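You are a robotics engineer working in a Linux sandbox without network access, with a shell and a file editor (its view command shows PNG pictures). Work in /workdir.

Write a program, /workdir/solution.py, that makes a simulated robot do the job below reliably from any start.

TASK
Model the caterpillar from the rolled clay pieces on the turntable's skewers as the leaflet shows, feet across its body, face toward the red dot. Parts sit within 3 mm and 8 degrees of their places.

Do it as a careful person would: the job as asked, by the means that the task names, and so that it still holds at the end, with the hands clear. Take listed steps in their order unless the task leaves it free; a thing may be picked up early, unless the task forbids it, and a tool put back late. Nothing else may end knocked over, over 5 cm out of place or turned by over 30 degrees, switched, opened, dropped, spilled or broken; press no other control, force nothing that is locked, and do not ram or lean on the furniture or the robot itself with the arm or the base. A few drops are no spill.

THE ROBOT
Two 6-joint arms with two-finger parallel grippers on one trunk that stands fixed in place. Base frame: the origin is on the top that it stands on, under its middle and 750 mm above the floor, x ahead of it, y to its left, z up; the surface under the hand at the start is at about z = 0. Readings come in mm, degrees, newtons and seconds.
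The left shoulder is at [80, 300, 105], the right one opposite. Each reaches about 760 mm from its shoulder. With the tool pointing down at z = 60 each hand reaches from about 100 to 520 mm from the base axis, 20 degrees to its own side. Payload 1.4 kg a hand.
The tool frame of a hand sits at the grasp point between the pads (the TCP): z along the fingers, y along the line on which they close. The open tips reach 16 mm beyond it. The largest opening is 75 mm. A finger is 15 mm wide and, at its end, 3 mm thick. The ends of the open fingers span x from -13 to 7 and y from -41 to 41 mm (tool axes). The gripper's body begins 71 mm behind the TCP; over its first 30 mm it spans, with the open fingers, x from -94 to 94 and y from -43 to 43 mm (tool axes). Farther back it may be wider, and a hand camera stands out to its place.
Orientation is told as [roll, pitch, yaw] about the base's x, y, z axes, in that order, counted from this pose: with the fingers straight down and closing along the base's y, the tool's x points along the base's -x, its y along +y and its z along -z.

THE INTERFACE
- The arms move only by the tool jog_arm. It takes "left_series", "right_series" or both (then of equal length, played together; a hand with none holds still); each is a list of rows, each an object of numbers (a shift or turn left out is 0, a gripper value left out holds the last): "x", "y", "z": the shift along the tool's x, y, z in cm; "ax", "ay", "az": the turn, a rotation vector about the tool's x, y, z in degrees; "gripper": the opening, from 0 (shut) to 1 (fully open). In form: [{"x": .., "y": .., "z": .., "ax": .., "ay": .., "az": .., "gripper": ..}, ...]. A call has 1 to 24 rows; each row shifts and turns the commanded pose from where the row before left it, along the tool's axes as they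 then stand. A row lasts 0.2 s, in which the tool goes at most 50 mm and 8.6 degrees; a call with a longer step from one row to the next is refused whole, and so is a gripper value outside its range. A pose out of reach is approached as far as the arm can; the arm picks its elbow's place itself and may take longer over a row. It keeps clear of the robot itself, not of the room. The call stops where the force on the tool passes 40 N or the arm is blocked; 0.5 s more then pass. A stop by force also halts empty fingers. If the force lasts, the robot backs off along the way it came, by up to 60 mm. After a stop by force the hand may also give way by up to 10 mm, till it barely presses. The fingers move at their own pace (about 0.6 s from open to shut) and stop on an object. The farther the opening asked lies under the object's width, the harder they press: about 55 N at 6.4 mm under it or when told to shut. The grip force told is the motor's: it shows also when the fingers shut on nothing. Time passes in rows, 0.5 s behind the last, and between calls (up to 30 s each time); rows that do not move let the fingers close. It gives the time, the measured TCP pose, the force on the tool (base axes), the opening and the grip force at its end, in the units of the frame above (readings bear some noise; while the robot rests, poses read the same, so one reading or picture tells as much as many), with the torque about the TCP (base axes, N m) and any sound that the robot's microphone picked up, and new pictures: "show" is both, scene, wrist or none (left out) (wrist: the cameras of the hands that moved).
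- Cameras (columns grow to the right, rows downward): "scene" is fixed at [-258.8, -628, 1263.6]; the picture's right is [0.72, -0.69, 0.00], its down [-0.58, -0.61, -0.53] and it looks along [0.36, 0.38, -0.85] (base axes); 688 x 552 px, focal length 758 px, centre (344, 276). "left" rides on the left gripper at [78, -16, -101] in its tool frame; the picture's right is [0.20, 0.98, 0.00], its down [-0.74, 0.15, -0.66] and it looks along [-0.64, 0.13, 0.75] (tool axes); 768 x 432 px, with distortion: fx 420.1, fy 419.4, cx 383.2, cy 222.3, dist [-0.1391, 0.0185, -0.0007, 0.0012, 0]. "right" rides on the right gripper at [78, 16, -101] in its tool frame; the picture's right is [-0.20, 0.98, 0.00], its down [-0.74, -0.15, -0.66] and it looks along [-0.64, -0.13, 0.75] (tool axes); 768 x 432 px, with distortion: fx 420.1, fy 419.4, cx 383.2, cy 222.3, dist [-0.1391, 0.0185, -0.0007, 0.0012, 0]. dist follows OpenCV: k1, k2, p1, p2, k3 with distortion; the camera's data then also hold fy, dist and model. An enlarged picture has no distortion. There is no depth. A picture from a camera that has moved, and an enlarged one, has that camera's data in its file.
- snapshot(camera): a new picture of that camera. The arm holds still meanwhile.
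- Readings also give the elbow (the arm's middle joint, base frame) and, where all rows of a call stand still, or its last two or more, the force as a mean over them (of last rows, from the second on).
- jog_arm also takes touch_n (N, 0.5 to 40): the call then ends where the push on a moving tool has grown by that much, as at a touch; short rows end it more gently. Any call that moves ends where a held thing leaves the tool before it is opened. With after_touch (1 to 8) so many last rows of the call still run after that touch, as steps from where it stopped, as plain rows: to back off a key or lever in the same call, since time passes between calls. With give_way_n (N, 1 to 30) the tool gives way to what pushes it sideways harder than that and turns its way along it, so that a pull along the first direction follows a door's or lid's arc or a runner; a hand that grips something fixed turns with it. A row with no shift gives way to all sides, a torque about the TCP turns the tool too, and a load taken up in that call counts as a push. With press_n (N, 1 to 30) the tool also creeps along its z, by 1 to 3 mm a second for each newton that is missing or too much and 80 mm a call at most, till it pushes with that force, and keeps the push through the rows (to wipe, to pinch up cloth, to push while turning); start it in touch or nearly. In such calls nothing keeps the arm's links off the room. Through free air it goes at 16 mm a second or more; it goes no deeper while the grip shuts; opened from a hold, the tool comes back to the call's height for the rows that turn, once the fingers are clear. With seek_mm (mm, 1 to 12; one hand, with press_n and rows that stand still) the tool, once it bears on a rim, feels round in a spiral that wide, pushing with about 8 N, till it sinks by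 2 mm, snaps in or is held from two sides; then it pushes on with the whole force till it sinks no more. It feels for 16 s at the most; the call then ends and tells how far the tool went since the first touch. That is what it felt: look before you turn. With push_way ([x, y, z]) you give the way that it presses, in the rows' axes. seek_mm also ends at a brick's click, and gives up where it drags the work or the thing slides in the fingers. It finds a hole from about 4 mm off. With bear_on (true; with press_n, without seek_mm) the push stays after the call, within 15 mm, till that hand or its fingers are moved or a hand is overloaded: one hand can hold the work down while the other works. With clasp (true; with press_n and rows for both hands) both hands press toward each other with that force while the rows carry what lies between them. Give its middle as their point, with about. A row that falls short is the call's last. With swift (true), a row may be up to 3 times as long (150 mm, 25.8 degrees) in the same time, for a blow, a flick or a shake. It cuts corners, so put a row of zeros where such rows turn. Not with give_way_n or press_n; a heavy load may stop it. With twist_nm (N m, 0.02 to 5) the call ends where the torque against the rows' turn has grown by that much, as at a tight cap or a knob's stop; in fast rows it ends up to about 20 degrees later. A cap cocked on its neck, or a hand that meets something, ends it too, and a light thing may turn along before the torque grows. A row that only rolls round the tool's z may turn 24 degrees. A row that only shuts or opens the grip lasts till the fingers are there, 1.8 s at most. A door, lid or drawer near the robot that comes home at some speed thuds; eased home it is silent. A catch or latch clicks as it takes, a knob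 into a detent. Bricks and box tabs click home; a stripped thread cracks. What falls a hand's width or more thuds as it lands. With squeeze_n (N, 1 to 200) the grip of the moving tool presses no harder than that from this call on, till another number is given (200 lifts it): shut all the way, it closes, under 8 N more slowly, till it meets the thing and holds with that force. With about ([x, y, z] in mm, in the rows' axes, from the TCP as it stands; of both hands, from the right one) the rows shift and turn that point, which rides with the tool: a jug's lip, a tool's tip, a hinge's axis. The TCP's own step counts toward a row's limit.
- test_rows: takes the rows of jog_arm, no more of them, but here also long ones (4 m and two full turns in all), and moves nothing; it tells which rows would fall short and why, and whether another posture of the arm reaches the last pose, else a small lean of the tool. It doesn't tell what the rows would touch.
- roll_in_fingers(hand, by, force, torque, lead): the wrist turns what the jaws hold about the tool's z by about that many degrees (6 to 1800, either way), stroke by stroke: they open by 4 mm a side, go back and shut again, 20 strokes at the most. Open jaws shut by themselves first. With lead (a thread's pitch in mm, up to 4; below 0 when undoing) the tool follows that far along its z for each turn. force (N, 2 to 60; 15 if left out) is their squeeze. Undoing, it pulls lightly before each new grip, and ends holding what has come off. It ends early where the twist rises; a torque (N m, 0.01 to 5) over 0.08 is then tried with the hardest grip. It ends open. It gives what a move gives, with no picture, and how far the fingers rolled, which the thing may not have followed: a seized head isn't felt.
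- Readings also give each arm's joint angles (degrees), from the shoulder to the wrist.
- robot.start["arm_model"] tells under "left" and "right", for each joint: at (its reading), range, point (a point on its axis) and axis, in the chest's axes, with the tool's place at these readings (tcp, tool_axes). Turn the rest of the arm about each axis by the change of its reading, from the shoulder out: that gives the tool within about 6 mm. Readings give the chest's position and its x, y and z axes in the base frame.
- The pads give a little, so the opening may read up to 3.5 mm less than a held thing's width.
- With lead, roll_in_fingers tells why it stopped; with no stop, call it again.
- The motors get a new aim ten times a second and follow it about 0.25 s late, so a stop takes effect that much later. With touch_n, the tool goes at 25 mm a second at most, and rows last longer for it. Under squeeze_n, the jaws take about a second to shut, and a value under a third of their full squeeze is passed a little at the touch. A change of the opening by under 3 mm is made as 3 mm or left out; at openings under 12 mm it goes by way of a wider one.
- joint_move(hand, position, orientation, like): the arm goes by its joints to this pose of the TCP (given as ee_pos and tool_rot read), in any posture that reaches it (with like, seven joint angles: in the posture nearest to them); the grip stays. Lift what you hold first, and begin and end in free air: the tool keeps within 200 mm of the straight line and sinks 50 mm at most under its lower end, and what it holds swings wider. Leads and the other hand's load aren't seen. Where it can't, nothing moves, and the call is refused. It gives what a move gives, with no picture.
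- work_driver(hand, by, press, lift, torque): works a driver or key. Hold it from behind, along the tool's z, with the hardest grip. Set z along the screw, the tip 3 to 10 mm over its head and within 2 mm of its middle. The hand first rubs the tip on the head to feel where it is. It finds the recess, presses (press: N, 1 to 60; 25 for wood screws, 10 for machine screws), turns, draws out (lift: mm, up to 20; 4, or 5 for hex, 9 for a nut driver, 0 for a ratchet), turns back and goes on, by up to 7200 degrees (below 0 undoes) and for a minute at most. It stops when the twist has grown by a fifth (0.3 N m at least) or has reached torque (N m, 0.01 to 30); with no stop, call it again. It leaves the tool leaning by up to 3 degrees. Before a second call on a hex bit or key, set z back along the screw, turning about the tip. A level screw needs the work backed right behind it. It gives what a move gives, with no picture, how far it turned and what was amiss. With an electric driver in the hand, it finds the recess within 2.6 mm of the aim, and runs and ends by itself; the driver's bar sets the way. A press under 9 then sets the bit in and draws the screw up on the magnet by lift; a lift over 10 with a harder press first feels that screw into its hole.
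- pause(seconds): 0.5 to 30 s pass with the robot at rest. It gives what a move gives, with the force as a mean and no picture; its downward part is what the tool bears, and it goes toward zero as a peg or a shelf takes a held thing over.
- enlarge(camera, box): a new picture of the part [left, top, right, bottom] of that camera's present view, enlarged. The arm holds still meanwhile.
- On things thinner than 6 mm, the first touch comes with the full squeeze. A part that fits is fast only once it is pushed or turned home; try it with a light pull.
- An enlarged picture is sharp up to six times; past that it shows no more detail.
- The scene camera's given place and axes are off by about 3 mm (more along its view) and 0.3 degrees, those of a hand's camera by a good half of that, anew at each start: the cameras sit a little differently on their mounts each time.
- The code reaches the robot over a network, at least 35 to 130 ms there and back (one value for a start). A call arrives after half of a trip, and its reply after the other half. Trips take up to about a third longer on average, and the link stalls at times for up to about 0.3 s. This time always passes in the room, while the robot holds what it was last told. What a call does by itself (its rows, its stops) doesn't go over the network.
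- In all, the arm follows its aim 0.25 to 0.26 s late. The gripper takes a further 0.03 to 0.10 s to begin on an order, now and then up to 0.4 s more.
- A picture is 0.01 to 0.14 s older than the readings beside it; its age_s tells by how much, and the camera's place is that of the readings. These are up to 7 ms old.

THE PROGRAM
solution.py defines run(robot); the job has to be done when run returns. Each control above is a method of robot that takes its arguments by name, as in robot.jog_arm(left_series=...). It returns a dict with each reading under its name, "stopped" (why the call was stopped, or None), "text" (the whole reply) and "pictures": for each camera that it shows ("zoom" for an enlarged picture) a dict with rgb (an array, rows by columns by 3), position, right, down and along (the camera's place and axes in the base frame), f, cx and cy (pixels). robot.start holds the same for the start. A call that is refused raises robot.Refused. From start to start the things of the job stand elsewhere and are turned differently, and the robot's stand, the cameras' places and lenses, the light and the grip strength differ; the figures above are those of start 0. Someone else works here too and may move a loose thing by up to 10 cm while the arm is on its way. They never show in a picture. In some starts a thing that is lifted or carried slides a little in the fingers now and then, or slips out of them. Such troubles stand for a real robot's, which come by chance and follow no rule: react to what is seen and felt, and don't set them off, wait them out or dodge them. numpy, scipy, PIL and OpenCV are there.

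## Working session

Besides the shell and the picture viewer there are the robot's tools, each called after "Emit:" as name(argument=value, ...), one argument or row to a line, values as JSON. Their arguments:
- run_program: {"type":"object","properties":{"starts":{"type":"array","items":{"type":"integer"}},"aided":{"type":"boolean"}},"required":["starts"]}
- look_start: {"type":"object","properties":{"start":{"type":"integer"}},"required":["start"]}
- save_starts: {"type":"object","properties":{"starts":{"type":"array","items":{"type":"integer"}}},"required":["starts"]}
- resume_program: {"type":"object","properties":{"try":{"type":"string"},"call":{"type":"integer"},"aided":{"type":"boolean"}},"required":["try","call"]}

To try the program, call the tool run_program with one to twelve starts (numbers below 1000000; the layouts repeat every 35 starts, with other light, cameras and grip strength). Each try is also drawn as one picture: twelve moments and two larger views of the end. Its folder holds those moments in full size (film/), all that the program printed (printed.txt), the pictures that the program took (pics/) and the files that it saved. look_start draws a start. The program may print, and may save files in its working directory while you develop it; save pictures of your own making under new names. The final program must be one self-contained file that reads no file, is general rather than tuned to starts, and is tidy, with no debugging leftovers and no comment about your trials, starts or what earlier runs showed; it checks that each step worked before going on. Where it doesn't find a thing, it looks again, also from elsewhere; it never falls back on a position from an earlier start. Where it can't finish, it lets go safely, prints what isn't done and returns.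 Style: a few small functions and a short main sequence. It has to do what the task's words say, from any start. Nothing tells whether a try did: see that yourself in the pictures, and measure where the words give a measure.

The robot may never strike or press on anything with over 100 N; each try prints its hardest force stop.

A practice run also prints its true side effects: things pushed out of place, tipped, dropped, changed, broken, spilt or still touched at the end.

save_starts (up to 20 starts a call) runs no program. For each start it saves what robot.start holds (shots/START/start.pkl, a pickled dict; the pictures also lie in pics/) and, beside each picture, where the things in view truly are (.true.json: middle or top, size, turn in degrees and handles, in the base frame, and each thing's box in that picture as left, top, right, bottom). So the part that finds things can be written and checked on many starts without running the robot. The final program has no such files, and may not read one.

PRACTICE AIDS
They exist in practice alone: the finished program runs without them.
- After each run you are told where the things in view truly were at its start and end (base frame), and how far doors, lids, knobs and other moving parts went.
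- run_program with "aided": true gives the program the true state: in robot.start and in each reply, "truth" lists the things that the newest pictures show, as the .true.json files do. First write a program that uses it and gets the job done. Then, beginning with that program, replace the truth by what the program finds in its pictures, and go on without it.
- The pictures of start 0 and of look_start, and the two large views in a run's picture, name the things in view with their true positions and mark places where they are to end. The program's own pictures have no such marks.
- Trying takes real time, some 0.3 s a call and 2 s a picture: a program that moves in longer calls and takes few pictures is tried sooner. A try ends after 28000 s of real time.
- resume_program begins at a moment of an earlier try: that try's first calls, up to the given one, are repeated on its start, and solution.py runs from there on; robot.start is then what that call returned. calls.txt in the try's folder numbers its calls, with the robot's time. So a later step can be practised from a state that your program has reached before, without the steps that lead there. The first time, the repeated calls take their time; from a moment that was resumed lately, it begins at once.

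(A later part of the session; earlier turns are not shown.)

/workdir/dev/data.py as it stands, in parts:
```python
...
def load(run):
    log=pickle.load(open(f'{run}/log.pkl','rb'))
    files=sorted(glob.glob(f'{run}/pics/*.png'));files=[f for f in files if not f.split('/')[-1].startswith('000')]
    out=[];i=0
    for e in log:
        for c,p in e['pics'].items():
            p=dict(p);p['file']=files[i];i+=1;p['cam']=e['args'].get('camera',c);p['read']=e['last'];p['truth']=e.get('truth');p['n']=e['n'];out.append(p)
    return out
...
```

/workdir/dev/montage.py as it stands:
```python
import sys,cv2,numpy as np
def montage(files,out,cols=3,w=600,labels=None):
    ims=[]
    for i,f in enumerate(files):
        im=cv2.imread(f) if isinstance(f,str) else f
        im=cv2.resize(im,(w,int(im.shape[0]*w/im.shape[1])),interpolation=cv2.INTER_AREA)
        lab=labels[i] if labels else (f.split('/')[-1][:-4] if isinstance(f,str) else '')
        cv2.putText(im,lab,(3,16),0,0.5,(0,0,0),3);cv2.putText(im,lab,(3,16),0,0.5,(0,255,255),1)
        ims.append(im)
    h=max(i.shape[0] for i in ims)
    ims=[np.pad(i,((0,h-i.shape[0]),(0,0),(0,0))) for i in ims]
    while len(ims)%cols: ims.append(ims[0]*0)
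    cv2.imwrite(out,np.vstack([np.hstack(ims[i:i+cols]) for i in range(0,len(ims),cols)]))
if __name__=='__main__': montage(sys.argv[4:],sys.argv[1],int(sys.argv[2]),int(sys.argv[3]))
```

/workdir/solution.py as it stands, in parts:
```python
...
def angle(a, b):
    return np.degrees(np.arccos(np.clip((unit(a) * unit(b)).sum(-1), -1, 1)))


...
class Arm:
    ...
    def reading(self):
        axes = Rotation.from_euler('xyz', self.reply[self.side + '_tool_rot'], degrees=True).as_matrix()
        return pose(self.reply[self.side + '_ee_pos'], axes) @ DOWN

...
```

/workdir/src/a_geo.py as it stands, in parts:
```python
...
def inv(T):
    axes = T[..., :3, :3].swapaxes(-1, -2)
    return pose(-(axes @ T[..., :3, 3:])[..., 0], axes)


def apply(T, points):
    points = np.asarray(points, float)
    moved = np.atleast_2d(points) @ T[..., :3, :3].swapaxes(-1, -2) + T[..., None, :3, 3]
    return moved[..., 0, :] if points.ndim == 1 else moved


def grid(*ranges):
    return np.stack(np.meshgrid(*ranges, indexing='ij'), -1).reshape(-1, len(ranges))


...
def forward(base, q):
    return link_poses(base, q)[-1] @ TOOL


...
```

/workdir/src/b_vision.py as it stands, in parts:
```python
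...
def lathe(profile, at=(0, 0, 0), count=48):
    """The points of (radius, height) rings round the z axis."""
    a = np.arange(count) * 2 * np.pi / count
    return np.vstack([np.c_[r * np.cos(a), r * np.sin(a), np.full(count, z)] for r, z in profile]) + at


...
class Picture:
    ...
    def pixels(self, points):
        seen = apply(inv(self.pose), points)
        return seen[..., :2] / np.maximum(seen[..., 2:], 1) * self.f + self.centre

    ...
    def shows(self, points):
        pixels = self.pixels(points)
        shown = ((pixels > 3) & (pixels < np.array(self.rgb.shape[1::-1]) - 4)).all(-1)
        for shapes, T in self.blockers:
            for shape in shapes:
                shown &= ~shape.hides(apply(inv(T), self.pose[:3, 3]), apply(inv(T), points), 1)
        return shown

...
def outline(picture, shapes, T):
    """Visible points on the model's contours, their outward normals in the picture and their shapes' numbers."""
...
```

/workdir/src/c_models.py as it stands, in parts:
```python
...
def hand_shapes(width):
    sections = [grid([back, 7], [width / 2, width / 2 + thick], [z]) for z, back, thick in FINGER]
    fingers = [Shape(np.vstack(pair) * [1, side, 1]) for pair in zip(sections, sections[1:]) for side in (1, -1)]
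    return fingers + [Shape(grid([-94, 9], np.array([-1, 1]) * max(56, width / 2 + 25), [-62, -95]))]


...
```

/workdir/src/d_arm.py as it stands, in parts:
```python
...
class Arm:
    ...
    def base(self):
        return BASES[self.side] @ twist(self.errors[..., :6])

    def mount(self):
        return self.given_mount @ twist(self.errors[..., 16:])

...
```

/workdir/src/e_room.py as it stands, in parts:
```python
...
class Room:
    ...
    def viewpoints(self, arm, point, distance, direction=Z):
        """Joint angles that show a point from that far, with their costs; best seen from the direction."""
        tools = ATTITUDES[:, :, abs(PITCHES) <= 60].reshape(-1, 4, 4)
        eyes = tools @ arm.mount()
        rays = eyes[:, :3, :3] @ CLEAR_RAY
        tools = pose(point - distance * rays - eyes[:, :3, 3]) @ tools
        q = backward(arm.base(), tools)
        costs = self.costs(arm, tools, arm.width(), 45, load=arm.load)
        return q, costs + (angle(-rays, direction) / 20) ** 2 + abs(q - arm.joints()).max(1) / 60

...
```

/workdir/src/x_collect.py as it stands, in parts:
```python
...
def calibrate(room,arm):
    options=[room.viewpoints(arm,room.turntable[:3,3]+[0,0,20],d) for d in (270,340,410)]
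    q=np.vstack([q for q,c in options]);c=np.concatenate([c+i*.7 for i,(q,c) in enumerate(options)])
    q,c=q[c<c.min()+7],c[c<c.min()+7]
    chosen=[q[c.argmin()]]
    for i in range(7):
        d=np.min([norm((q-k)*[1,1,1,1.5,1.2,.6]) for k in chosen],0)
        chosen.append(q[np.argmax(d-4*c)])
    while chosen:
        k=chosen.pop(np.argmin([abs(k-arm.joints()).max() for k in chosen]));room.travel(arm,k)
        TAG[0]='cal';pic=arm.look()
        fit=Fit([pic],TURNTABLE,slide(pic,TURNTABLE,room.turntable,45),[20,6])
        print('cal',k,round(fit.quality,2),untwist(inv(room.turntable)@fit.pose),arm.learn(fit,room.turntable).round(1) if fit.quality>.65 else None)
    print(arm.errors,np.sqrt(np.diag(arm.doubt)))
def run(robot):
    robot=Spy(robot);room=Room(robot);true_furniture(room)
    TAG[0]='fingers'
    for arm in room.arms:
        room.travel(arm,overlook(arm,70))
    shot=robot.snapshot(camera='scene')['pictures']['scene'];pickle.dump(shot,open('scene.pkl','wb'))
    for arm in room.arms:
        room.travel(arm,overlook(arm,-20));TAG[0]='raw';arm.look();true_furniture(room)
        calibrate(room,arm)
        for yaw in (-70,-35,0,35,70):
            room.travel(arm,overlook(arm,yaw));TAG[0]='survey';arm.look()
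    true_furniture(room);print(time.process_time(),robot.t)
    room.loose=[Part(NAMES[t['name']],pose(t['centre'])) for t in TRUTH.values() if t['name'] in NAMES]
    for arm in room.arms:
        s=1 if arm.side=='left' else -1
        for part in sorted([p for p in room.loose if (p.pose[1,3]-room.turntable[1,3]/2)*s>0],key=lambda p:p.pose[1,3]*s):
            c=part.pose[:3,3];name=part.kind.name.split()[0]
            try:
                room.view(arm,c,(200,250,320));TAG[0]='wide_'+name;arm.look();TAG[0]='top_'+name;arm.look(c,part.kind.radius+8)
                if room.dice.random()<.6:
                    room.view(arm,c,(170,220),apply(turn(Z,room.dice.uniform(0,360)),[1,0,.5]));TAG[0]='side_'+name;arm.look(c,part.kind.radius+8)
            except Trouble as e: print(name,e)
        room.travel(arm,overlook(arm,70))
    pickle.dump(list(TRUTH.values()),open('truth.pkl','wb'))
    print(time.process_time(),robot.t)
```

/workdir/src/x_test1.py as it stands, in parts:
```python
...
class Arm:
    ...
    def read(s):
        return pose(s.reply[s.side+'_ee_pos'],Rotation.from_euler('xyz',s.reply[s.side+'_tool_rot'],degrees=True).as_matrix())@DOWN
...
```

View /workdir/viz/m.png

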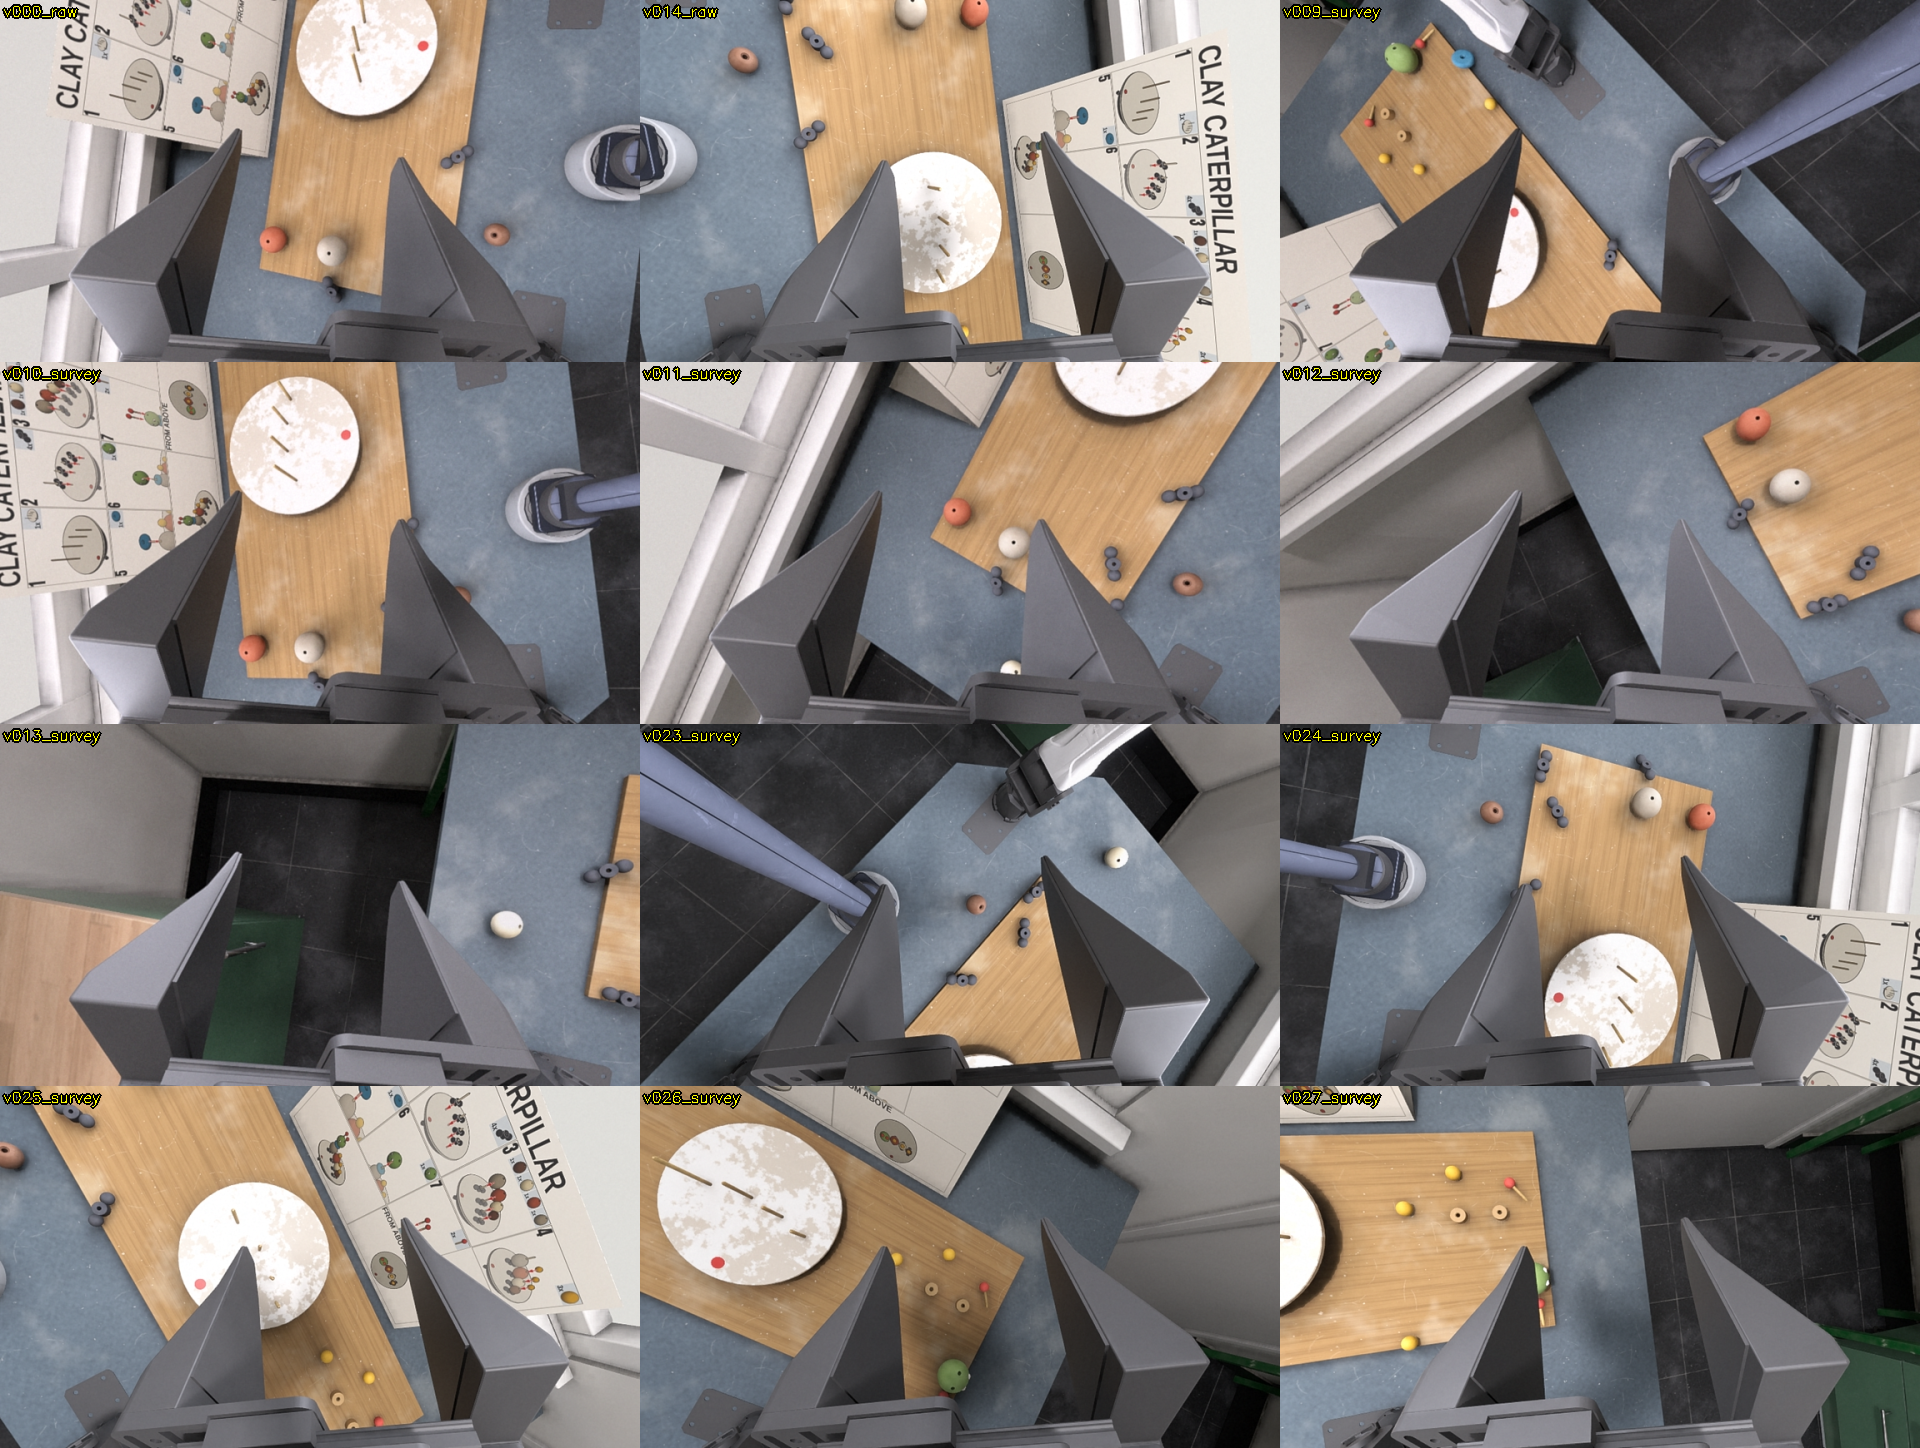

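```bash
cd /workdir; cat > dev/lib.py <<'E'
import pickle,time,glob,json,os,sys
for _f in sorted(glob.glob('/workdir/src/[a-w]_*.py')): exec(compile(open(_f).read(),_f,'exec'))
np.set_printoptions(precision=2,suppress=True,linewidth=200)
def log(run):
    run=glob.glob(f'/workdir/runs/{run}*')[0];L=pickle.load(open(run+'/log.pkl','rb'))
    for e in L: e['path']=run+'/'+e['file']
    return L
def picture(e): return Picture(dict(e,rgb=cv2.imread(e['path'])[:,:,::-1].copy()),e['eye'],[(hand_shapes(e['width']),e['tool'])])
def fake(n):
    class R: start=pickle.load(open(f'/workdir/shots/{n}/start.pkl','rb'))
    return Room(R)
def draw(pic,shapes,T,im=None,col=(0,255,0),k=1):
    im=cv2.resize(pic.rgb[:,:,::-1],None,fx=k,fy=k,interpolation=cv2.INTER_CUBIC) if im is None else im
    P=outline(pic,shapes,T)[0]
    for u in pic.pixels(apply(T,P)): cv2.circle(im,tuple(map(int,((u+.5)*k-.5)*16)),18,col,-1,cv2.LINE_AA,4)
    return im
def sheet(ims,cols,w,out='/workdir/viz/m.png',names=None):
    ims=[cv2.resize(i,(w,int(w*ims[0].shape[0]/ims[0].shape[1])),interpolation=cv2.INTER_AREA) for i in ims]
    for i,n in zip(ims,names or []): cv2.putText(i,str(n),(2,12),0,.42,(0,0,0),3);cv2.putText(i,str(n),(2,12),0,.42,(0,255,255),1)
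    while len(ims)%cols: ims.append(ims[0]*0)
    cv2.imwrite(out,np.vstack([np.hstack(ims[i:i+cols]) for i in range(0,len(ims),cols)]))
def crop(pic,im,c,r):
    u=pic.pixels(np.array(c,float));s=r*pic.f/apply(inv(pic.pose),np.array(c,float))[2]/200
    return cv2.warpAffine(im,np.array([[s,0,u[0]-200*s],[0,s,u[1]-200*s]]),(400,400),flags=cv2.INTER_CUBIC|cv2.WARP_INVERSE_MAP)
E
cat > /tmp/t.py <<'E'
exec(open('/workdir/dev/lib.py').read())
L=log('012');e=[e for e in L if e['tag']=='survey'][0];print(e['f'],e['cx'],e['cy'])
room=fake(1);P=grid(np.arange(20,700,10),np.arange(-750,750,10),[15])
def cover(views,w):
    n=np.zeros(len(P))
    for arm in room.arms:
        s=1 if arm.side=='left' else -1
        for q in views:
            T=forward(arm.base(),np.array(q)*[s,1,1,1,s,s]);pic=Picture(dict(e,rgb=np.zeros((435,768,3),np.uint8)),T@arm.mount(),[(hand_shapes(w),T)])
            n+=np.all([pic.shows(P+d) for d in ([20,0,0],[-20,0,0],[0,20,0],[0,-20,0])],0)
    return cv2.applyColorMap(np.uint8(np.minimum(n,4)*63).reshape(68,-1)[::-1,::-1].copy(),cv2.COLORMAP_VIRIDIS)
A=[[y,0,65,84,-30,110] for y in(-70,-35,0,35,70)]
B=[[y,0,65,84,-30,110] for y in(-30,0,30,60,90)]
C=[[y,-10,72,84,-30,110] for y in(-25,15,55,95)]
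D=[[-30,0,65,84,-30,110],[15,0,65,84,-30,110],[-45,0,65,84,30,-110],[0,0,65,84,30,-110]]
sheet([cv2.resize(cover(v,w),None,fx=4,fy=4,interpolation=0) for v in (A,B,C,D) for w in (75,0)],2,600)
E
python3 /tmp/t.py; cp viz/m.png viz/m2.png; cd runs/012_start1;  python3 ../../dev/montage.py ../../viz/m.png 5 384 v*_top*.png v*_side*.png
```

```text
345.1 385.7 222.8
```

View /workdir/viz/m2.png

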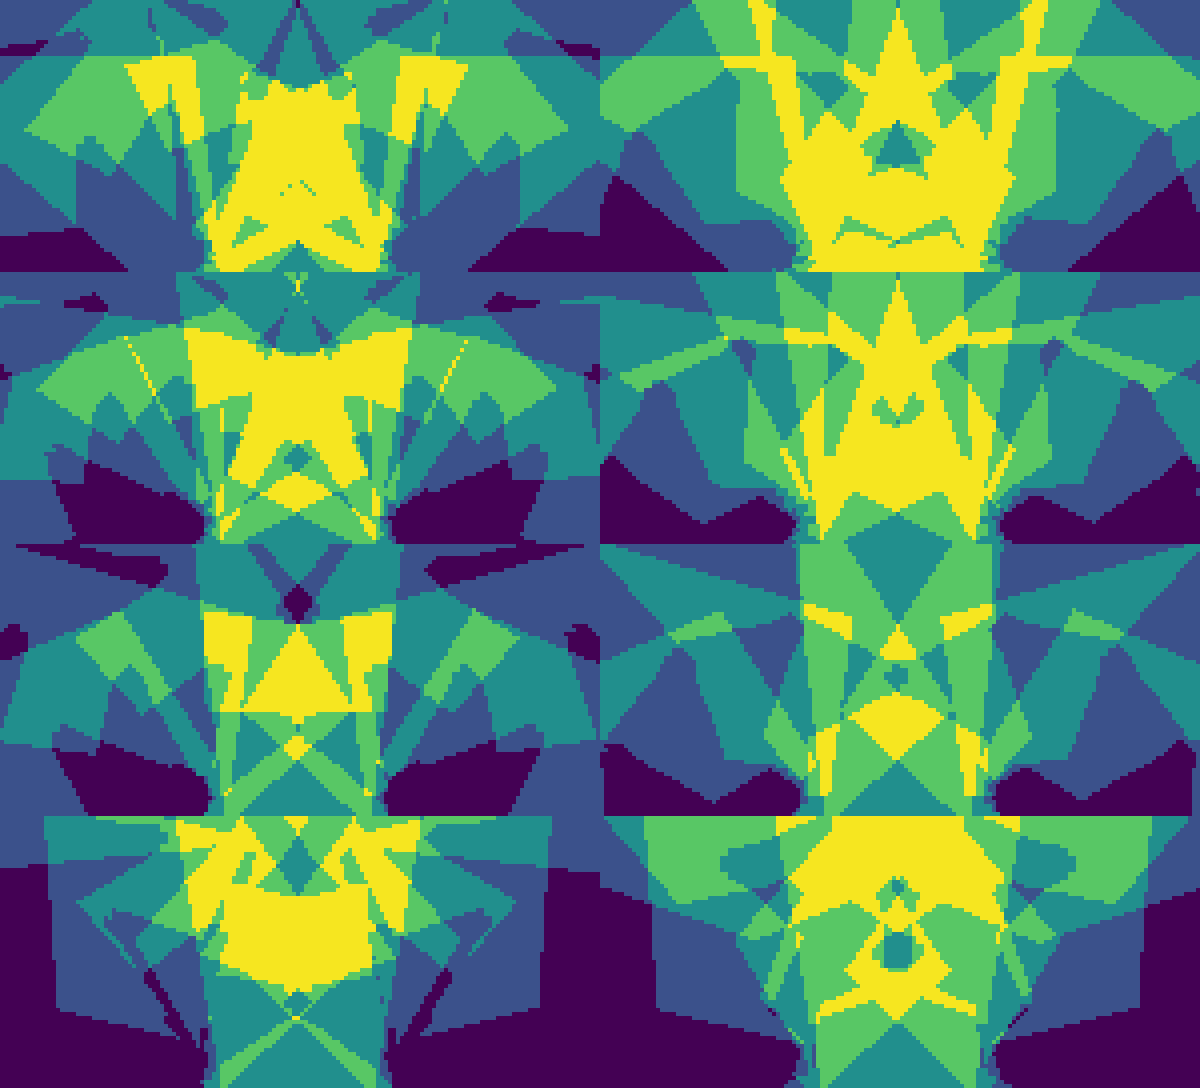

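View /workdir/viz/m.png

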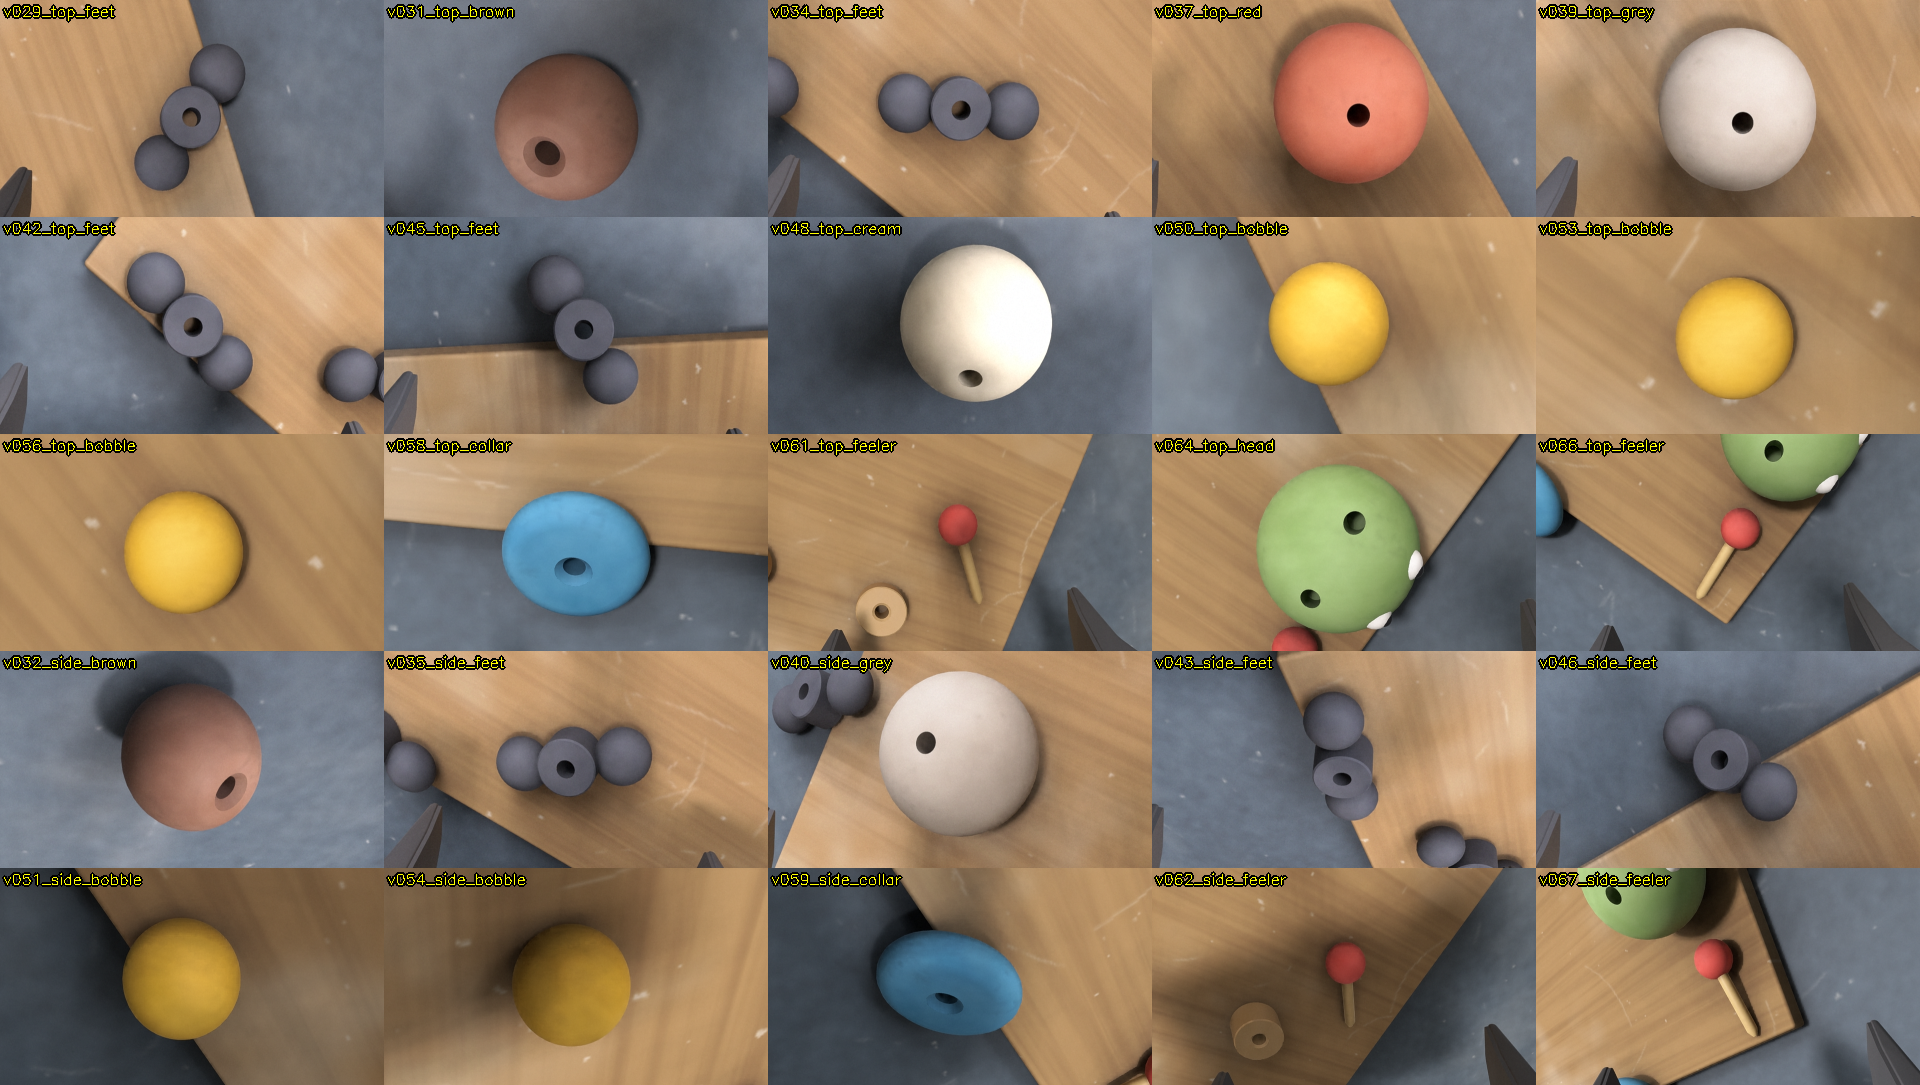

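```bash
cd /workdir; python3 - <<'E'
s=open('src/e_room.py').read()
s=s.replace("(angle(-rays, direction) / 20) ** 2","(angle(-rays, direction) / 13) ** 2")
open('src/e_room.py','w').write(s)
s=open('src/x_collect.py').read()
s=s.replace("[1,0,.5]","[1,0,.35]").replace("room.dice.random()<.6","(room.dice.random()<.6 or name in('head','collar'))").replace("    TAG[0]='fingers'\n","    room.dice=np.random.default_rng(int(abs(room.arms[0].reading()[0,3])*100))\n").replace("print('cal',k,","print('cal',")
open('src/x_collect.py','w').write(s)
E
cat src/[a-e]_*.py src/y_dev.py src/x_collect.py > solution.py; python3 -c "import solution"
```

```text
(no output)
```

Emit:
run_program(
  starts=[3,9,14,39],
  aided=true,
)

```text
start 3: the program ran to its end; ended at 238 s after 135 calls; force stops 0; side effects: none; picture: runs/013_start3/film.png
truly, at the start (base frame, mm): modelling turntable middle [376.0, -256.0, 74.0], turned -90.0 degrees; pair of clay feet middle [360.0, 48.0, 17.0], turned 155.0 degrees; grey clay ball middle [306.0, 284.0, 25.0], turned 9.0 degrees; pair of clay feet middle [204.0, 140.0, 17.0], turned 118.0 degrees; red clay ball middle [481.0, 107.0, 32.0], turned 162.0 degrees; yellow clay bobble middle [319.0, -471.0, 19.0], turned -77.0 degrees; pair of clay feet middle [190.0, 39.0, 15.0], turned -78.0 degrees; cream clay ball middle [65.0, -48.0, 19.0], turned 60.0 degrees; yellow clay bobble middle [431.0, -558.0, 19.0], turned 177.0 degrees; pair of clay feet middle [283.0, -58.0, 17.0], turned 53.0 degrees; brown clay ball middle [507.0, 5.0, 25.0], turned 101.0 degrees; yellow clay bobble middle [313.0, -606.0, 19.0], turned -171.0 degrees; blue clay collar middle [197.0, -167.0, 16.0], turned -148.0 degrees; green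 clay head middle [120.0, -514.0, 24.0], turned 24.0 degrees; red clay feeler middle [387.0, -564.0, 16.0], turned 70.0 degrees; red clay feeler middle [381.0, -642.0, 16.0], turned -128.0 degrees
truly, at the end (base frame, mm): modelling turntable middle [376.0, -256.0, 74.0], turned -90.0 degrees; pair of clay feet middle [360.0, 48.0, 17.0], turned 155.0 degrees; grey clay ball middle [306.0, 284.0, 25.0], turned 9.0 degrees; pair of clay feet middle [204.0, 140.0, 17.0], turned 118.0 degrees; red clay ball middle [481.0, 107.0, 32.0], turned 162.0 degrees; yellow clay bobble middle [319.0, -471.0, 19.0], turned -77.0 degrees; pair of clay feet middle [190.0, 39.0, 15.0], turned -78.0 degrees; cream clay ball middle [65.0, -48.0, 19.0], turned 60.0 degrees; yellow clay bobble middle [431.0, -558.0, 19.0], turned 177.0 degrees; pair of clay feet middle [283.0, -58.0, 17.0], turned 53.0 degrees; brown clay ball middle [507.0, 5.0, 25.0], turned 101.0 degrees; yellow clay bobble middle [313.0, -606.0, 19.0], turned -171.0 degrees; blue clay collar middle [197.0, -167.0, 16.0], turned -148.0 degrees; green clay head middle [120.0, -514.0, 24.0], turned 24.0 degrees; red clay feeler middle [387.0, -564.0, 16.0], turned 70.0 degrees; red clay feeler middle [381.0, -642.0, 16.0], turned -128.0 degrees
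cal 0.95 [ 5.22  1.23  4.85  1.31 -1.07 -0.45] 0.8
cal 1.0 [2.08 1.03 2.91 0.13 0.22 0.04] 2.3
cal 0.17 [-15.92 -47.87  -1.7    0.04  -0.54  -1.58] None
cal 0.97 [ 1.8  -1.63 -1.66 -0.04  0.03  0.1 ] 1.7
cal 1.0 [ 1.3   0.    0.8  -0.08  0.1  -0.08] 1.7
cal 0.96 [ 0.38  1.46  3.    0.01 -0.24  0.48] 3.9
cal 0.92 [-0.26 -0.73  0.68 -0.01  0.03 -0.24] 1.6
cal 0.95 [-4.32  6.02  1.08  0.25  0.48  0.37] 3.4
[ 4.7   1.32 -0.07 -0.08 -0.58  0.04  0.51 -0.38  0.67 -0.5   0.62  0.01  0.08  0.37  0.6   0.    1.07  1.19  0.86 -0.14 -0.15 -0.17] [1.74 1.53 1.14 0.25 0.24 0.18 0.34 0.41 0.24 0.12 0.28 0.01 0.05 0.22 0.4  5.   0.62 0.65 0.88 0.09 0.12 0.14]
cal 0.99 [ 1.64  4.38  0.49  0.74 -0.33 -0.63] 0.5
cal 1.0 [-1.16 -0.24 -0.24 -0.32  0.16  0.15] 0.8
cal 0.99 [-0.66 -0.77 -0.82  0.07 -0.11  0.15] 1.7
cal 1.0 [ 1.34 -0.05  0.55 -0.04 -0.21 -0.07] 1.8
cal 0.99 [-1.28  0.39  0.14 -0.08  0.16  0.26] 2.3
cal 0.99 [-2.31 -3.46  1.07 -0.37  0.35 -0.04] 3.6
cal 1.0 [-2.85 -0.95 -0.87 -0.21 -0.1   0.19] 2.2
cal 1.0 [ 0.76  0.34 -0.38  0.15  0.03 -0.12] 1.6
[ 1.9   0.05 -0.56  0.04 -0.04 -0.38 -0.15  0.06  0.59  0.85  0.75  0.01  0.    0.13 -0.07  0.   -0.05  0.94 -0.09 -0.23 -0.01 -0.01] [0.84 1.08 1.23 0.11 0.23 0.18 0.21 0.43 0.27 0.06 0.24 0.02 0.07 0.13 0.4  5.   0.56 0.65 0.79 0.08 0.12 0.14]
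12.962651358 108.2
42.783497079 238.1

start 9: the program ran to its end; ended at 185 s after 126 calls; force stops 0; side effects: none; picture: runs/013_start9/film.png
truly, at the start (base frame, mm): modelling turntable middle [347.0, -51.0, 74.0], turned 163.0 degrees; pair of clay feet middle [196.0, 119.0, 17.0], turned 139.0 degrees; grey clay ball middle [461.0, 226.0, 34.0], turned -14.0 degrees; pair of clay feet middle [602.0, 205.0, 7.0], turned 3.0 degrees; red clay ball middle [436.0, 310.0, 32.0], turned -113.0 degrees; yellow clay bobble middle [325.0, -352.0, 19.0], turned -21.0 degrees; pair of clay feet middle [264.0, 338.0, 17.0], turned -173.0 degrees; cream clay ball middle [333.0, 314.0, 29.0], turned -163.0 degrees; yellow clay bobble middle [366.0, -274.0, 19.0], turned 177.0 degrees; pair of clay feet middle [347.0, 216.0, 17.0], turned -16.0 degrees; brown clay ball middle [296.0, 143.0, 25.0], turned 58.0 degrees; yellow clay bobble middle [327.0, -291.0, 19.0], turned 90.0 degrees; blue clay collar middle [398.0, -440.0, 16.0], turned 37.0 degrees; green clay head middle [209.0, -350.0, 35.0], turned -104.0 degrees; red clay feeler middle [476.0, -367.0, 16.0], turned -60.0 degrees; red clay feeler middle [494.0, -300.0, 16.0], turned -142.0 degrees
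truly, at the end (base frame, mm): modelling turntable middle [347.0, -51.0, 74.0], turned 163.0 degrees; pair of clay feet middle [196.0, 119.0, 17.0], turned 139.0 degrees; grey clay ball middle [461.0, 226.0, 34.0], turned -14.0 degrees; red clay ball middle [436.0, 310.0, 32.0], turned -113.0 degrees; yellow clay bobble middle [325.0, -352.0, 19.0], turned -21.0 degrees; pair of clay feet middle [264.0, 338.0, 17.0], turned -173.0 degrees; cream clay ball middle [333.0, 314.0, 29.0], turned -163.0 degrees; yellow clay bobble middle [366.0, -274.0, 19.0], turned 177.0 degrees; pair of clay feet middle [347.0, 216.0, 17.0], turned -16.0 degrees; brown clay ball middle [296.0, 143.0, 25.0], turned 58.0 degrees; yellow clay bobble middle [327.0, -291.0, 19.0], turned 90.0 degrees; blue clay collar middle [398.0, -440.0, 16.0], turned 37.0 degrees; green clay head middle [209.0, -350.0, 35.0], turned -104.0 degrees; red clay feeler middle [476.0, -367.0, 16.0], turned -60.0 degrees; red clay feeler middle [494.0, -300.0, 16.0], turned -142.0 degrees
cal 0.36 [-13.4   25.37   4.39   1.93   0.37  -1.3 ] None
cal 1.0 [-1.7  22.86 12.19  4.12  3.55 -2.49] 2.6
cal 0.99 [-2.72 -0.94  1.23 -0.15 -0.06  0.2 ] 1.8
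cal 0.96 [-0.51 -1.5   0.74 -0.13 -0.06  0.07] 2.2
cal 0.99 [-0.13 -2.67  2.23 -0.33  0.17 -0.06] 3.5
cal 1.0 [ 0.04 -0.56  0.08 -0.    0.02  0.12] 0.9
cal 1.0 [-1.35  3.91 -1.38  0.11 -0.06 -0.18] 2.9
cal 1.0 [-1.01 -1.04 -0.26 -0.17  0.23  0.26] 2.3
[16.3  -4.33 -0.62  0.15 -0.5  -0.28  0.04  0.31  3.67  2.51  2.27  0.    0.05  0.08 -0.18  0.    0.89  1.47  1.44 -0.16 -0.05 -0.09] [1.36 1.09 1.25 0.23 0.21 0.18 0.29 0.45 0.23 0.08 0.24 0.02 0.07 0.17 0.39 5.   0.54 0.59 0.72 0.08 0.12 0.14]
cal 1.0 [  0.87 -11.72   3.3   -3.32   0.36   0.58] 2.1
cal 1.0 [-0.78 -1.51  0.63 -0.06 -0.07  0.25] 1.9
cal 0.99 [-2.37 -0.53 -0.23  0.14 -0.04 -0.02] 2.6
cal 0.99 [-0.78  0.35  0.48 -0.17 -0.28 -0.07] 1.7
cal 0.97 [-1.62  0.87 -0.23 -0.14 -0.15 -0.37] 3.1
cal 0.99 [-0.66 -0.39  0.4  -0.34  0.27  0.26] 2.0
cal 0.99 [ 3.47 -0.14  2.12  0.16 -0.18 -0.11] 2.5
cal 0.99 [ 2.18 -0.99 -1.13 -0.1  -0.28  0.14] 2.3
[ 5.7   3.11 -0.51  0.13 -0.74  0.22  0.57  0.04  2.13 -2.43 -0.42  0.   -0.02  0.38  0.33  0.   -0.76  0.82 -4.3   0.04  0.11  0.12] [1.03 1.05 1.12 0.17 0.21 0.16 0.22 0.44 0.24 0.06 0.23 0.02 0.06 0.13 0.37 5.   0.63 0.6  0.74 0.09 0.13 0.14]
11.374160044 101.2
40.481375141 185.1

start 14: the program ran to its end; ended at 240 s after 136 calls; force stops 0; side effects: none; picture: runs/013_start14/film.png
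truly, at the start (base frame, mm): modelling turntable middle [376.0, -256.0, 74.0], turned -90.0 degrees; pair of clay feet middle [180.0, -45.0, 10.0], turned 85.0 degrees; grey clay ball middle [554.0, 64.0, 24.0], turned 5.0 degrees; pair of clay feet middle [455.0, -26.0, 17.0], turned -150.0 degrees; red clay ball middle [350.0, 139.0, 32.0], turned 23.0 degrees; yellow clay bobble middle [263.0, -593.0, 19.0], turned 37.0 degrees; pair of clay feet middle [99.0, -71.0, 7.0], turned -115.0 degrees; cream clay ball middle [341.0, 57.0, 29.0], turned -65.0 degrees; yellow clay bobble middle [362.0, -675.0, 9.0], turned -49.0 degrees; pair of clay feet middle [214.0, 123.0, 17.0], turned 180.0 degrees; brown clay ball middle [279.0, 139.0, 25.0], turned 109.0 degrees; yellow clay bobble middle [199.0, -467.0, 19.0], turned -125.0 degrees; blue clay collar middle [404.0, -566.0, 16.0], turned -24.0 degrees; green clay head middle [436.0, -472.0, 35.0], turned -139.0 degrees; red clay feeler middle [312.0, -426.0, 16.0], turned -46.0 degrees; red clay feeler middle [452.0, -584.0, 16.0], turned 96.0 degrees
truly, at the end (base frame, mm): modelling turntable middle [376.0, -256.0, 74.0], turned -90.0 degrees; pair of clay feet middle [180.0, -45.0, 10.0], turned 85.0 degrees; grey clay ball middle [554.0, 64.0, 24.0], turned 5.0 degrees; pair of clay feet middle [455.0, -26.0, 17.0], turned -150.0 degrees; red clay ball middle [350.0, 139.0, 32.0], turned 23.0 degrees; yellow clay bobble middle [263.0, -593.0, 19.0], turned 37.0 degrees; pair of clay feet middle [99.0, -71.0, 7.0], turned -115.0 degrees; yellow clay bobble middle [362.0, -675.0, 9.0], turned -49.0 degrees; pair of clay feet middle [214.0, 123.0, 17.0], turned 180.0 degrees; yellow clay bobble middle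 [199.0, -467.0, 19.0], turned -125.0 degrees; blue clay collar middle [404.0, -566.0, 16.0], turned -24.0 degrees; green clay head middle [436.0, -472.0, 35.0], turned -139.0 degrees; red clay feeler middle [312.0, -426.0, 16.0], turned -46.0 degrees; red clay feeler middle [452.0, -584.0, 16.0], turned 96.0 degrees
cal 0.97 [-0.88  1.91 -7.45 -0.82  0.63  1.4 ] 0.7
cal 1.0 [ 2.07  0.5   3.79  0.3  -0.01  0.33] 2.2
cal 0.98 [ 0.28 -0.8   1.22  0.18  0.01  0.02] 1.9
cal 1.0 [-1.46  3.22  0.68  0.22 -0.49  0.47] 3.6
cal 1.0 [ 0.3   3.63  2.64 -0.11 -0.22  0.2 ] 5.2
cal 0.98 [-0.22  1.57 -0.87  0.02  0.03  0.2 ] 2.8
cal 0.95 [ 0.76 -1.93  0.95 -0.09 -0.02  0.13] 3.1
cal 0.97 [-0.41 -5.31 -2.23 -0.39  0.3  -0.3 ] 2.7
[-0.46  1.2   1.87  0.14 -0.52  0.59  0.41  0.14 -0.6  -2.18 -2.05  0.02  0.04  0.29  0.89  0.    0.6   0.01 -2.84 -0.14  0.02  0.03] [1.93 1.63 1.17 0.25 0.24 0.22 0.35 0.4  0.25 0.11 0.3  0.01 0.05 0.19 0.38 5.   0.64 0.67 0.92 0.09 0.13 0.15]
cal 0.99 [ 8.67  2.6  -4.27 -0.4  -1.8   0.78] 1.1
cal 1.0 [-2.32 -0.32 -1.74 -0.23 -0.27 -0.06] 1.8
cal 0.99 [-1.24 -1.07 -0.76 -0.01 -0.2   0.09] 2.1
cal 0.98 [ 1.01 -0.78 -0.24 -0.13 -0.41 -0.09] 2.3
cal 0.99 [-1.06 -0.14 -0.21 -0.19  0.12  0.42] 2.4
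cal 0.99 [-5.55 -1.9   0.65 -0.3   0.25  0.35] 3.4
cal 1.0 [-1.4   1.12  0.77  0.13  0.01  0.17] 1.7
cal 1.0 [ 1.38  0.06 -0.09  0.1  -0.03 -0.14] 2.0
[-3.68 -1.38 -0.12 -0.04 -0.93 -0.86  0.66  0.02 -0.65  1.96 -0.58  0.01 -0.01 -0.03  0.04  0.   -1.45  0.08 -2.52 -0.15 -0.14 -0.08] [0.81 1.17 1.24 0.12 0.23 0.19 0.21 0.44 0.28 0.06 0.25 0.02 0.07 0.14 0.41 5.   0.54 0.63 0.85 0.08 0.12 0.14]
14.212410714 106.3
44.613690952 240.3

start 39: the program ran to its end; ended at 219 s after 131 calls; force stops 0; side effects: none; picture: runs/013_start39/film.png
truly, at the start (base frame, mm): modelling turntable middle [372.0, -39.0, 74.0], turned -90.0 degrees; pair of clay feet middle [164.0, 263.0, 7.0], turned -164.0 degrees; grey clay ball middle [480.0, 333.0, 34.0], turned -129.0 degrees; pair of clay feet middle [199.0, 208.0, 17.0], turned -69.0 degrees; red clay ball middle [355.0, 351.0, 32.0], turned 154.0 degrees; yellow clay bobble middle [164.0, -318.0, 9.0], turned 137.0 degrees; pair of clay feet middle [309.0, 122.0, 17.0], turned -113.0 degrees; cream clay ball middle [383.0, 183.0, 29.0], turned 158.0 degrees; yellow clay bobble middle [287.0, -280.0, 19.0], turned 59.0 degrees; pair of clay feet middle [220.0, 354.0, 17.0], turned 115.0 degrees; brown clay ball middle [371.0, 292.0, 25.0], turned -45.0 degrees; yellow clay bobble middle [227.0, -405.0, 19.0], turned -177.0 degrees; blue clay collar middle [300.0, -436.0, 16.0], turned 153.0 degrees; green clay head middle [431.0, -289.0, 35.0], turned 147.0 degrees; red clay feeler middle [185.0, -142.0, 23.0], turned 155.0 degrees; red clay feeler middle [242.0, -306.0, 16.0], turned -92.0 degrees
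truly, at the end (base frame, mm): modelling turntable middle [372.0, -39.0, 74.0], turned -90.0 degrees; pair of clay feet middle [164.0, 263.0, 7.0], turned -164.0 degrees; grey clay ball middle [480.0, 333.0, 34.0], turned -129.0 degrees; pair of clay feet middle [199.0, 208.0, 17.0], turned -69.0 degrees; red clay ball middle [355.0, 351.0, 32.0], turned 154.0 degrees; yellow clay bobble middle [164.0, -318.0, 9.0], turned 137.0 degrees; pair of clay feet middle [309.0, 122.0, 17.0], turned -113.0 degrees; cream clay ball middle [383.0, 183.0, 29.0], turned 158.0 degrees; yellow clay bobble middle [287.0, -280.0, 19.0], turned 59.0 degrees; pair of clay feet middle [220.0, 354.0, 17.0], turned 115.0 degrees; brown clay ball middle [371.0, 292.0, 25.0], turned -45.0 degrees; yellow clay bobble middle [227.0, -405.0, 19.0], turned -177.0 degrees; blue clay collar middle [300.0, -436.0, 16.0], turned 153.0 degrees; green clay head middle [431.0, -289.0, 35.0], turned 147.0 degrees; red clay feeler middle [185.0, -142.0, 23.0], turned 155.0 degrees; red clay feeler middle [242.0, -306.0, 16.0], turned -92.0 degrees
cal 1.0 [ 2.77 -3.84 -0.77 -0.85 -1.04 -2.39] 1.1
cal 1.0 [ 1.5   3.68  0.99  0.52 -0.15  0.74] 3.3
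cal 0.98 [ 1.1   0.75 -1.47 -0.25  0.08  0.12] 2.2
cal 0.99 [ 0.04  1.27  0.6  -0.   -0.38  0.2 ] 2.0
cal 0.98 [ 0.48 -2.51  0.83 -0.29  0.08 -0.16] 2.7
cal 0.98 [-0.93 -1.25  0.21  0.19  0.26 -0.1 ] 1.6
cal 0.99 [ 0.27  0.93  2.46  0.12 -0.3  -0.31] 3.1
cal 0.99 [-1.4   2.15 -0.06 -0.21 -0.24  0.37] 4.3
[-5.49  1.06  1.38  0.37 -1.05 -0.33  0.59  0.18 -1.55  0.9   2.43  0.02  0.01  0.24 -0.    0.    0.33  2.19 -0.53 -0.29  0.12  0.07] [1.16 1.1  1.15 0.21 0.21 0.16 0.27 0.42 0.21 0.05 0.22 0.02 0.07 0.13 0.35 5.   0.57 0.52 0.72 0.09 0.12 0.14]
cal 0.98 [ 0.48 -1.87 -5.55  0.05 -0.68  1.47] 0.7
cal 1.0 [-1.05  0.82 -1.34 -0.02 -0.27  0.27] 2.1
cal 0.98 [ 1.41  2.2   0.32  0.04  0.03 -0.11] 1.9
cal 0.99 [ 1.27  0.27 -0.41 -0.07  0.05 -0.17] 1.7
cal 0.97 [-0.07 -0.69 -0.31 -0.   -0.1  -0.11] 1.0
cal 0.99 [-0.02 -1.83  0.17 -0.24 -0.09  0.03] 2.1
cal 0.97 [-0.65 -0.77 -0.34 -0.02 -0.13 -0.02] 1.7
cal 1.0 [-0.17 -1.4   0.46  0.02 -0.01  0.07] 1.6
[-5.23 -2.1   0.02 -0.12 -0.27 -0.47  0.21 -0.13 -0.82  0.88 -1.45  0.01 -0.02  0.28  0.19  0.    1.05  0.61 -2.1  -0.11  0.09  0.06] [1.15 1.2  1.32 0.2  0.24 0.18 0.27 0.46 0.27 0.07 0.23 0.02 0.07 0.14 0.39 5.   0.64 0.64 0.76 0.1  0.13 0.14]
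15.985106114 112.4
43.799482478 219.3
```

```bash
ls /workdir/runs
```

```text
002_start1
004_start0
005_start0
006_start18
006_start19
006_start3
007_start24
008_start19
008_start22
008_start25
009_start12
010_start12
011_start17
012_start1
013_start14
013_start3
013_start39
013_start9
```

```bash
cd /workdir
cat > /tmp/t.py <<'E'
exec(open('/workdir/dev/lib.py').read())
import matplotlib
E
python3 /tmp/t.py; cat > /tmp/c.py <<'E'
exec(open('/workdir/dev/lib.py').read())
rows=[]
def sample(pic,c,r):
    u=pic.pixels(np.array(c,float));s=r*pic.f/apply(inv(pic.pose),np.array(c,float))[2]
    p=u+lathe([(.35*s,0),(.7*s,0)],count=12)[:,:2]
    return np.median(cv2.remap(np.float32(pic.rgb),np.float32(p)[None],None,1)[0],0)
R={'feet':8,'grey':24,'red clay ball':22,'cream':18,'brown':15,'bobble':9,'collar':15,'head':22}
for n in range(35):
    st=pickle.load(open(f'/workdir/shots/{n}/start.pkl','rb'))
    for cam in('left','right'):
        pass
for run in ('012','013_start3/','013_start9','013_start14','013_start39'):
    L=log(run)
    for e in L:
        if e['tag'] not in('survey','cal') and 'wide' not in e['tag']: continue
        if e['tag']=='cal' and L.index(e)%14<4: continue
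        pic=picture(e)
        for t in e['truth']:
            c=np.array(t['centre'],float)
            if not pic.shows(c+np.array([[0,0,0],[15,0,0],[-15,0,0],[0,15,0],[0,-15,0]])).all(): continue
            for k,r in R.items():
                if k in t['name']: rows.append((k,run+e['side'],*sample(pic,c,r)))
            if 'turntable' in t['name']:
                for k,p in (('tt',[c[0]-50,c[1]+40,46]),('board',[c[0]-40,c[1]+160,10]),('board',[c[0]-40,c[1]-160,10]),('table',[150,c[1]*.3,0])):
                    if pic.shows(np.array([p],float)).all(): rows.append((k,run+e['side'],*sample(pic,p,10)))
pickle.dump(rows,open('/tmp/rows.pkl','wb'))
im=np.full((700,1400,3),255,np.uint8)
cols={'feet':(0,0,0),'grey':(128,128,128),'red clay ball':(0,0,255),'cream':(200,0,200),'brown':(0,60,120),'bobble':(0,200,220),'collar':(255,100,0),'head':(0,180,0),'tt':(200,200,200),'board':(100,170,255),'table':(255,200,150)}
for k,run,r,g,b in rows:
    a,bb,l=np.log(r/g),np.log(g/b),np.log((r+g+b)/3)
    cv2.circle(im,(int(280+a*400),int(550-bb*350)),2,cols[k],-1)
    cv2.circle(im,(int(950+(a+bb)*220),int(700-(l-3)*260)),2,cols[k],-1)
cv2.imwrite('/workdir/viz/m.png',im)
for k in cols:
    v=np.array([r[2:] for r in rows if r[0]==k]);f=np.c_[np.log(v[:,0]/v[:,1]),np.log(v[:,1]/v[:,2]),np.log(v.mean(1))]
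    print(k,len(v),np.median(v,0),np.median(f,0),np.percentile(f,[3,97],axis=0).T.ravel())
E
python3 /tmp/c.py
```

```text
Traceback (most recent call last):
  File "/tmp/t.py", line 2, in <module>
    import matplotlib
ModuleNotFoundError: No module named 'matplotlib'
Traceback (most recent call last):
  File "/tmp/c.py", line 13, in <module>
    L=log(run)
  File "<string>", line 5, in log
NotADirectoryError: [Errno 20] Not a directory: '/workdir/runs/013_start3/v004_cal.png/log.pkl'
```

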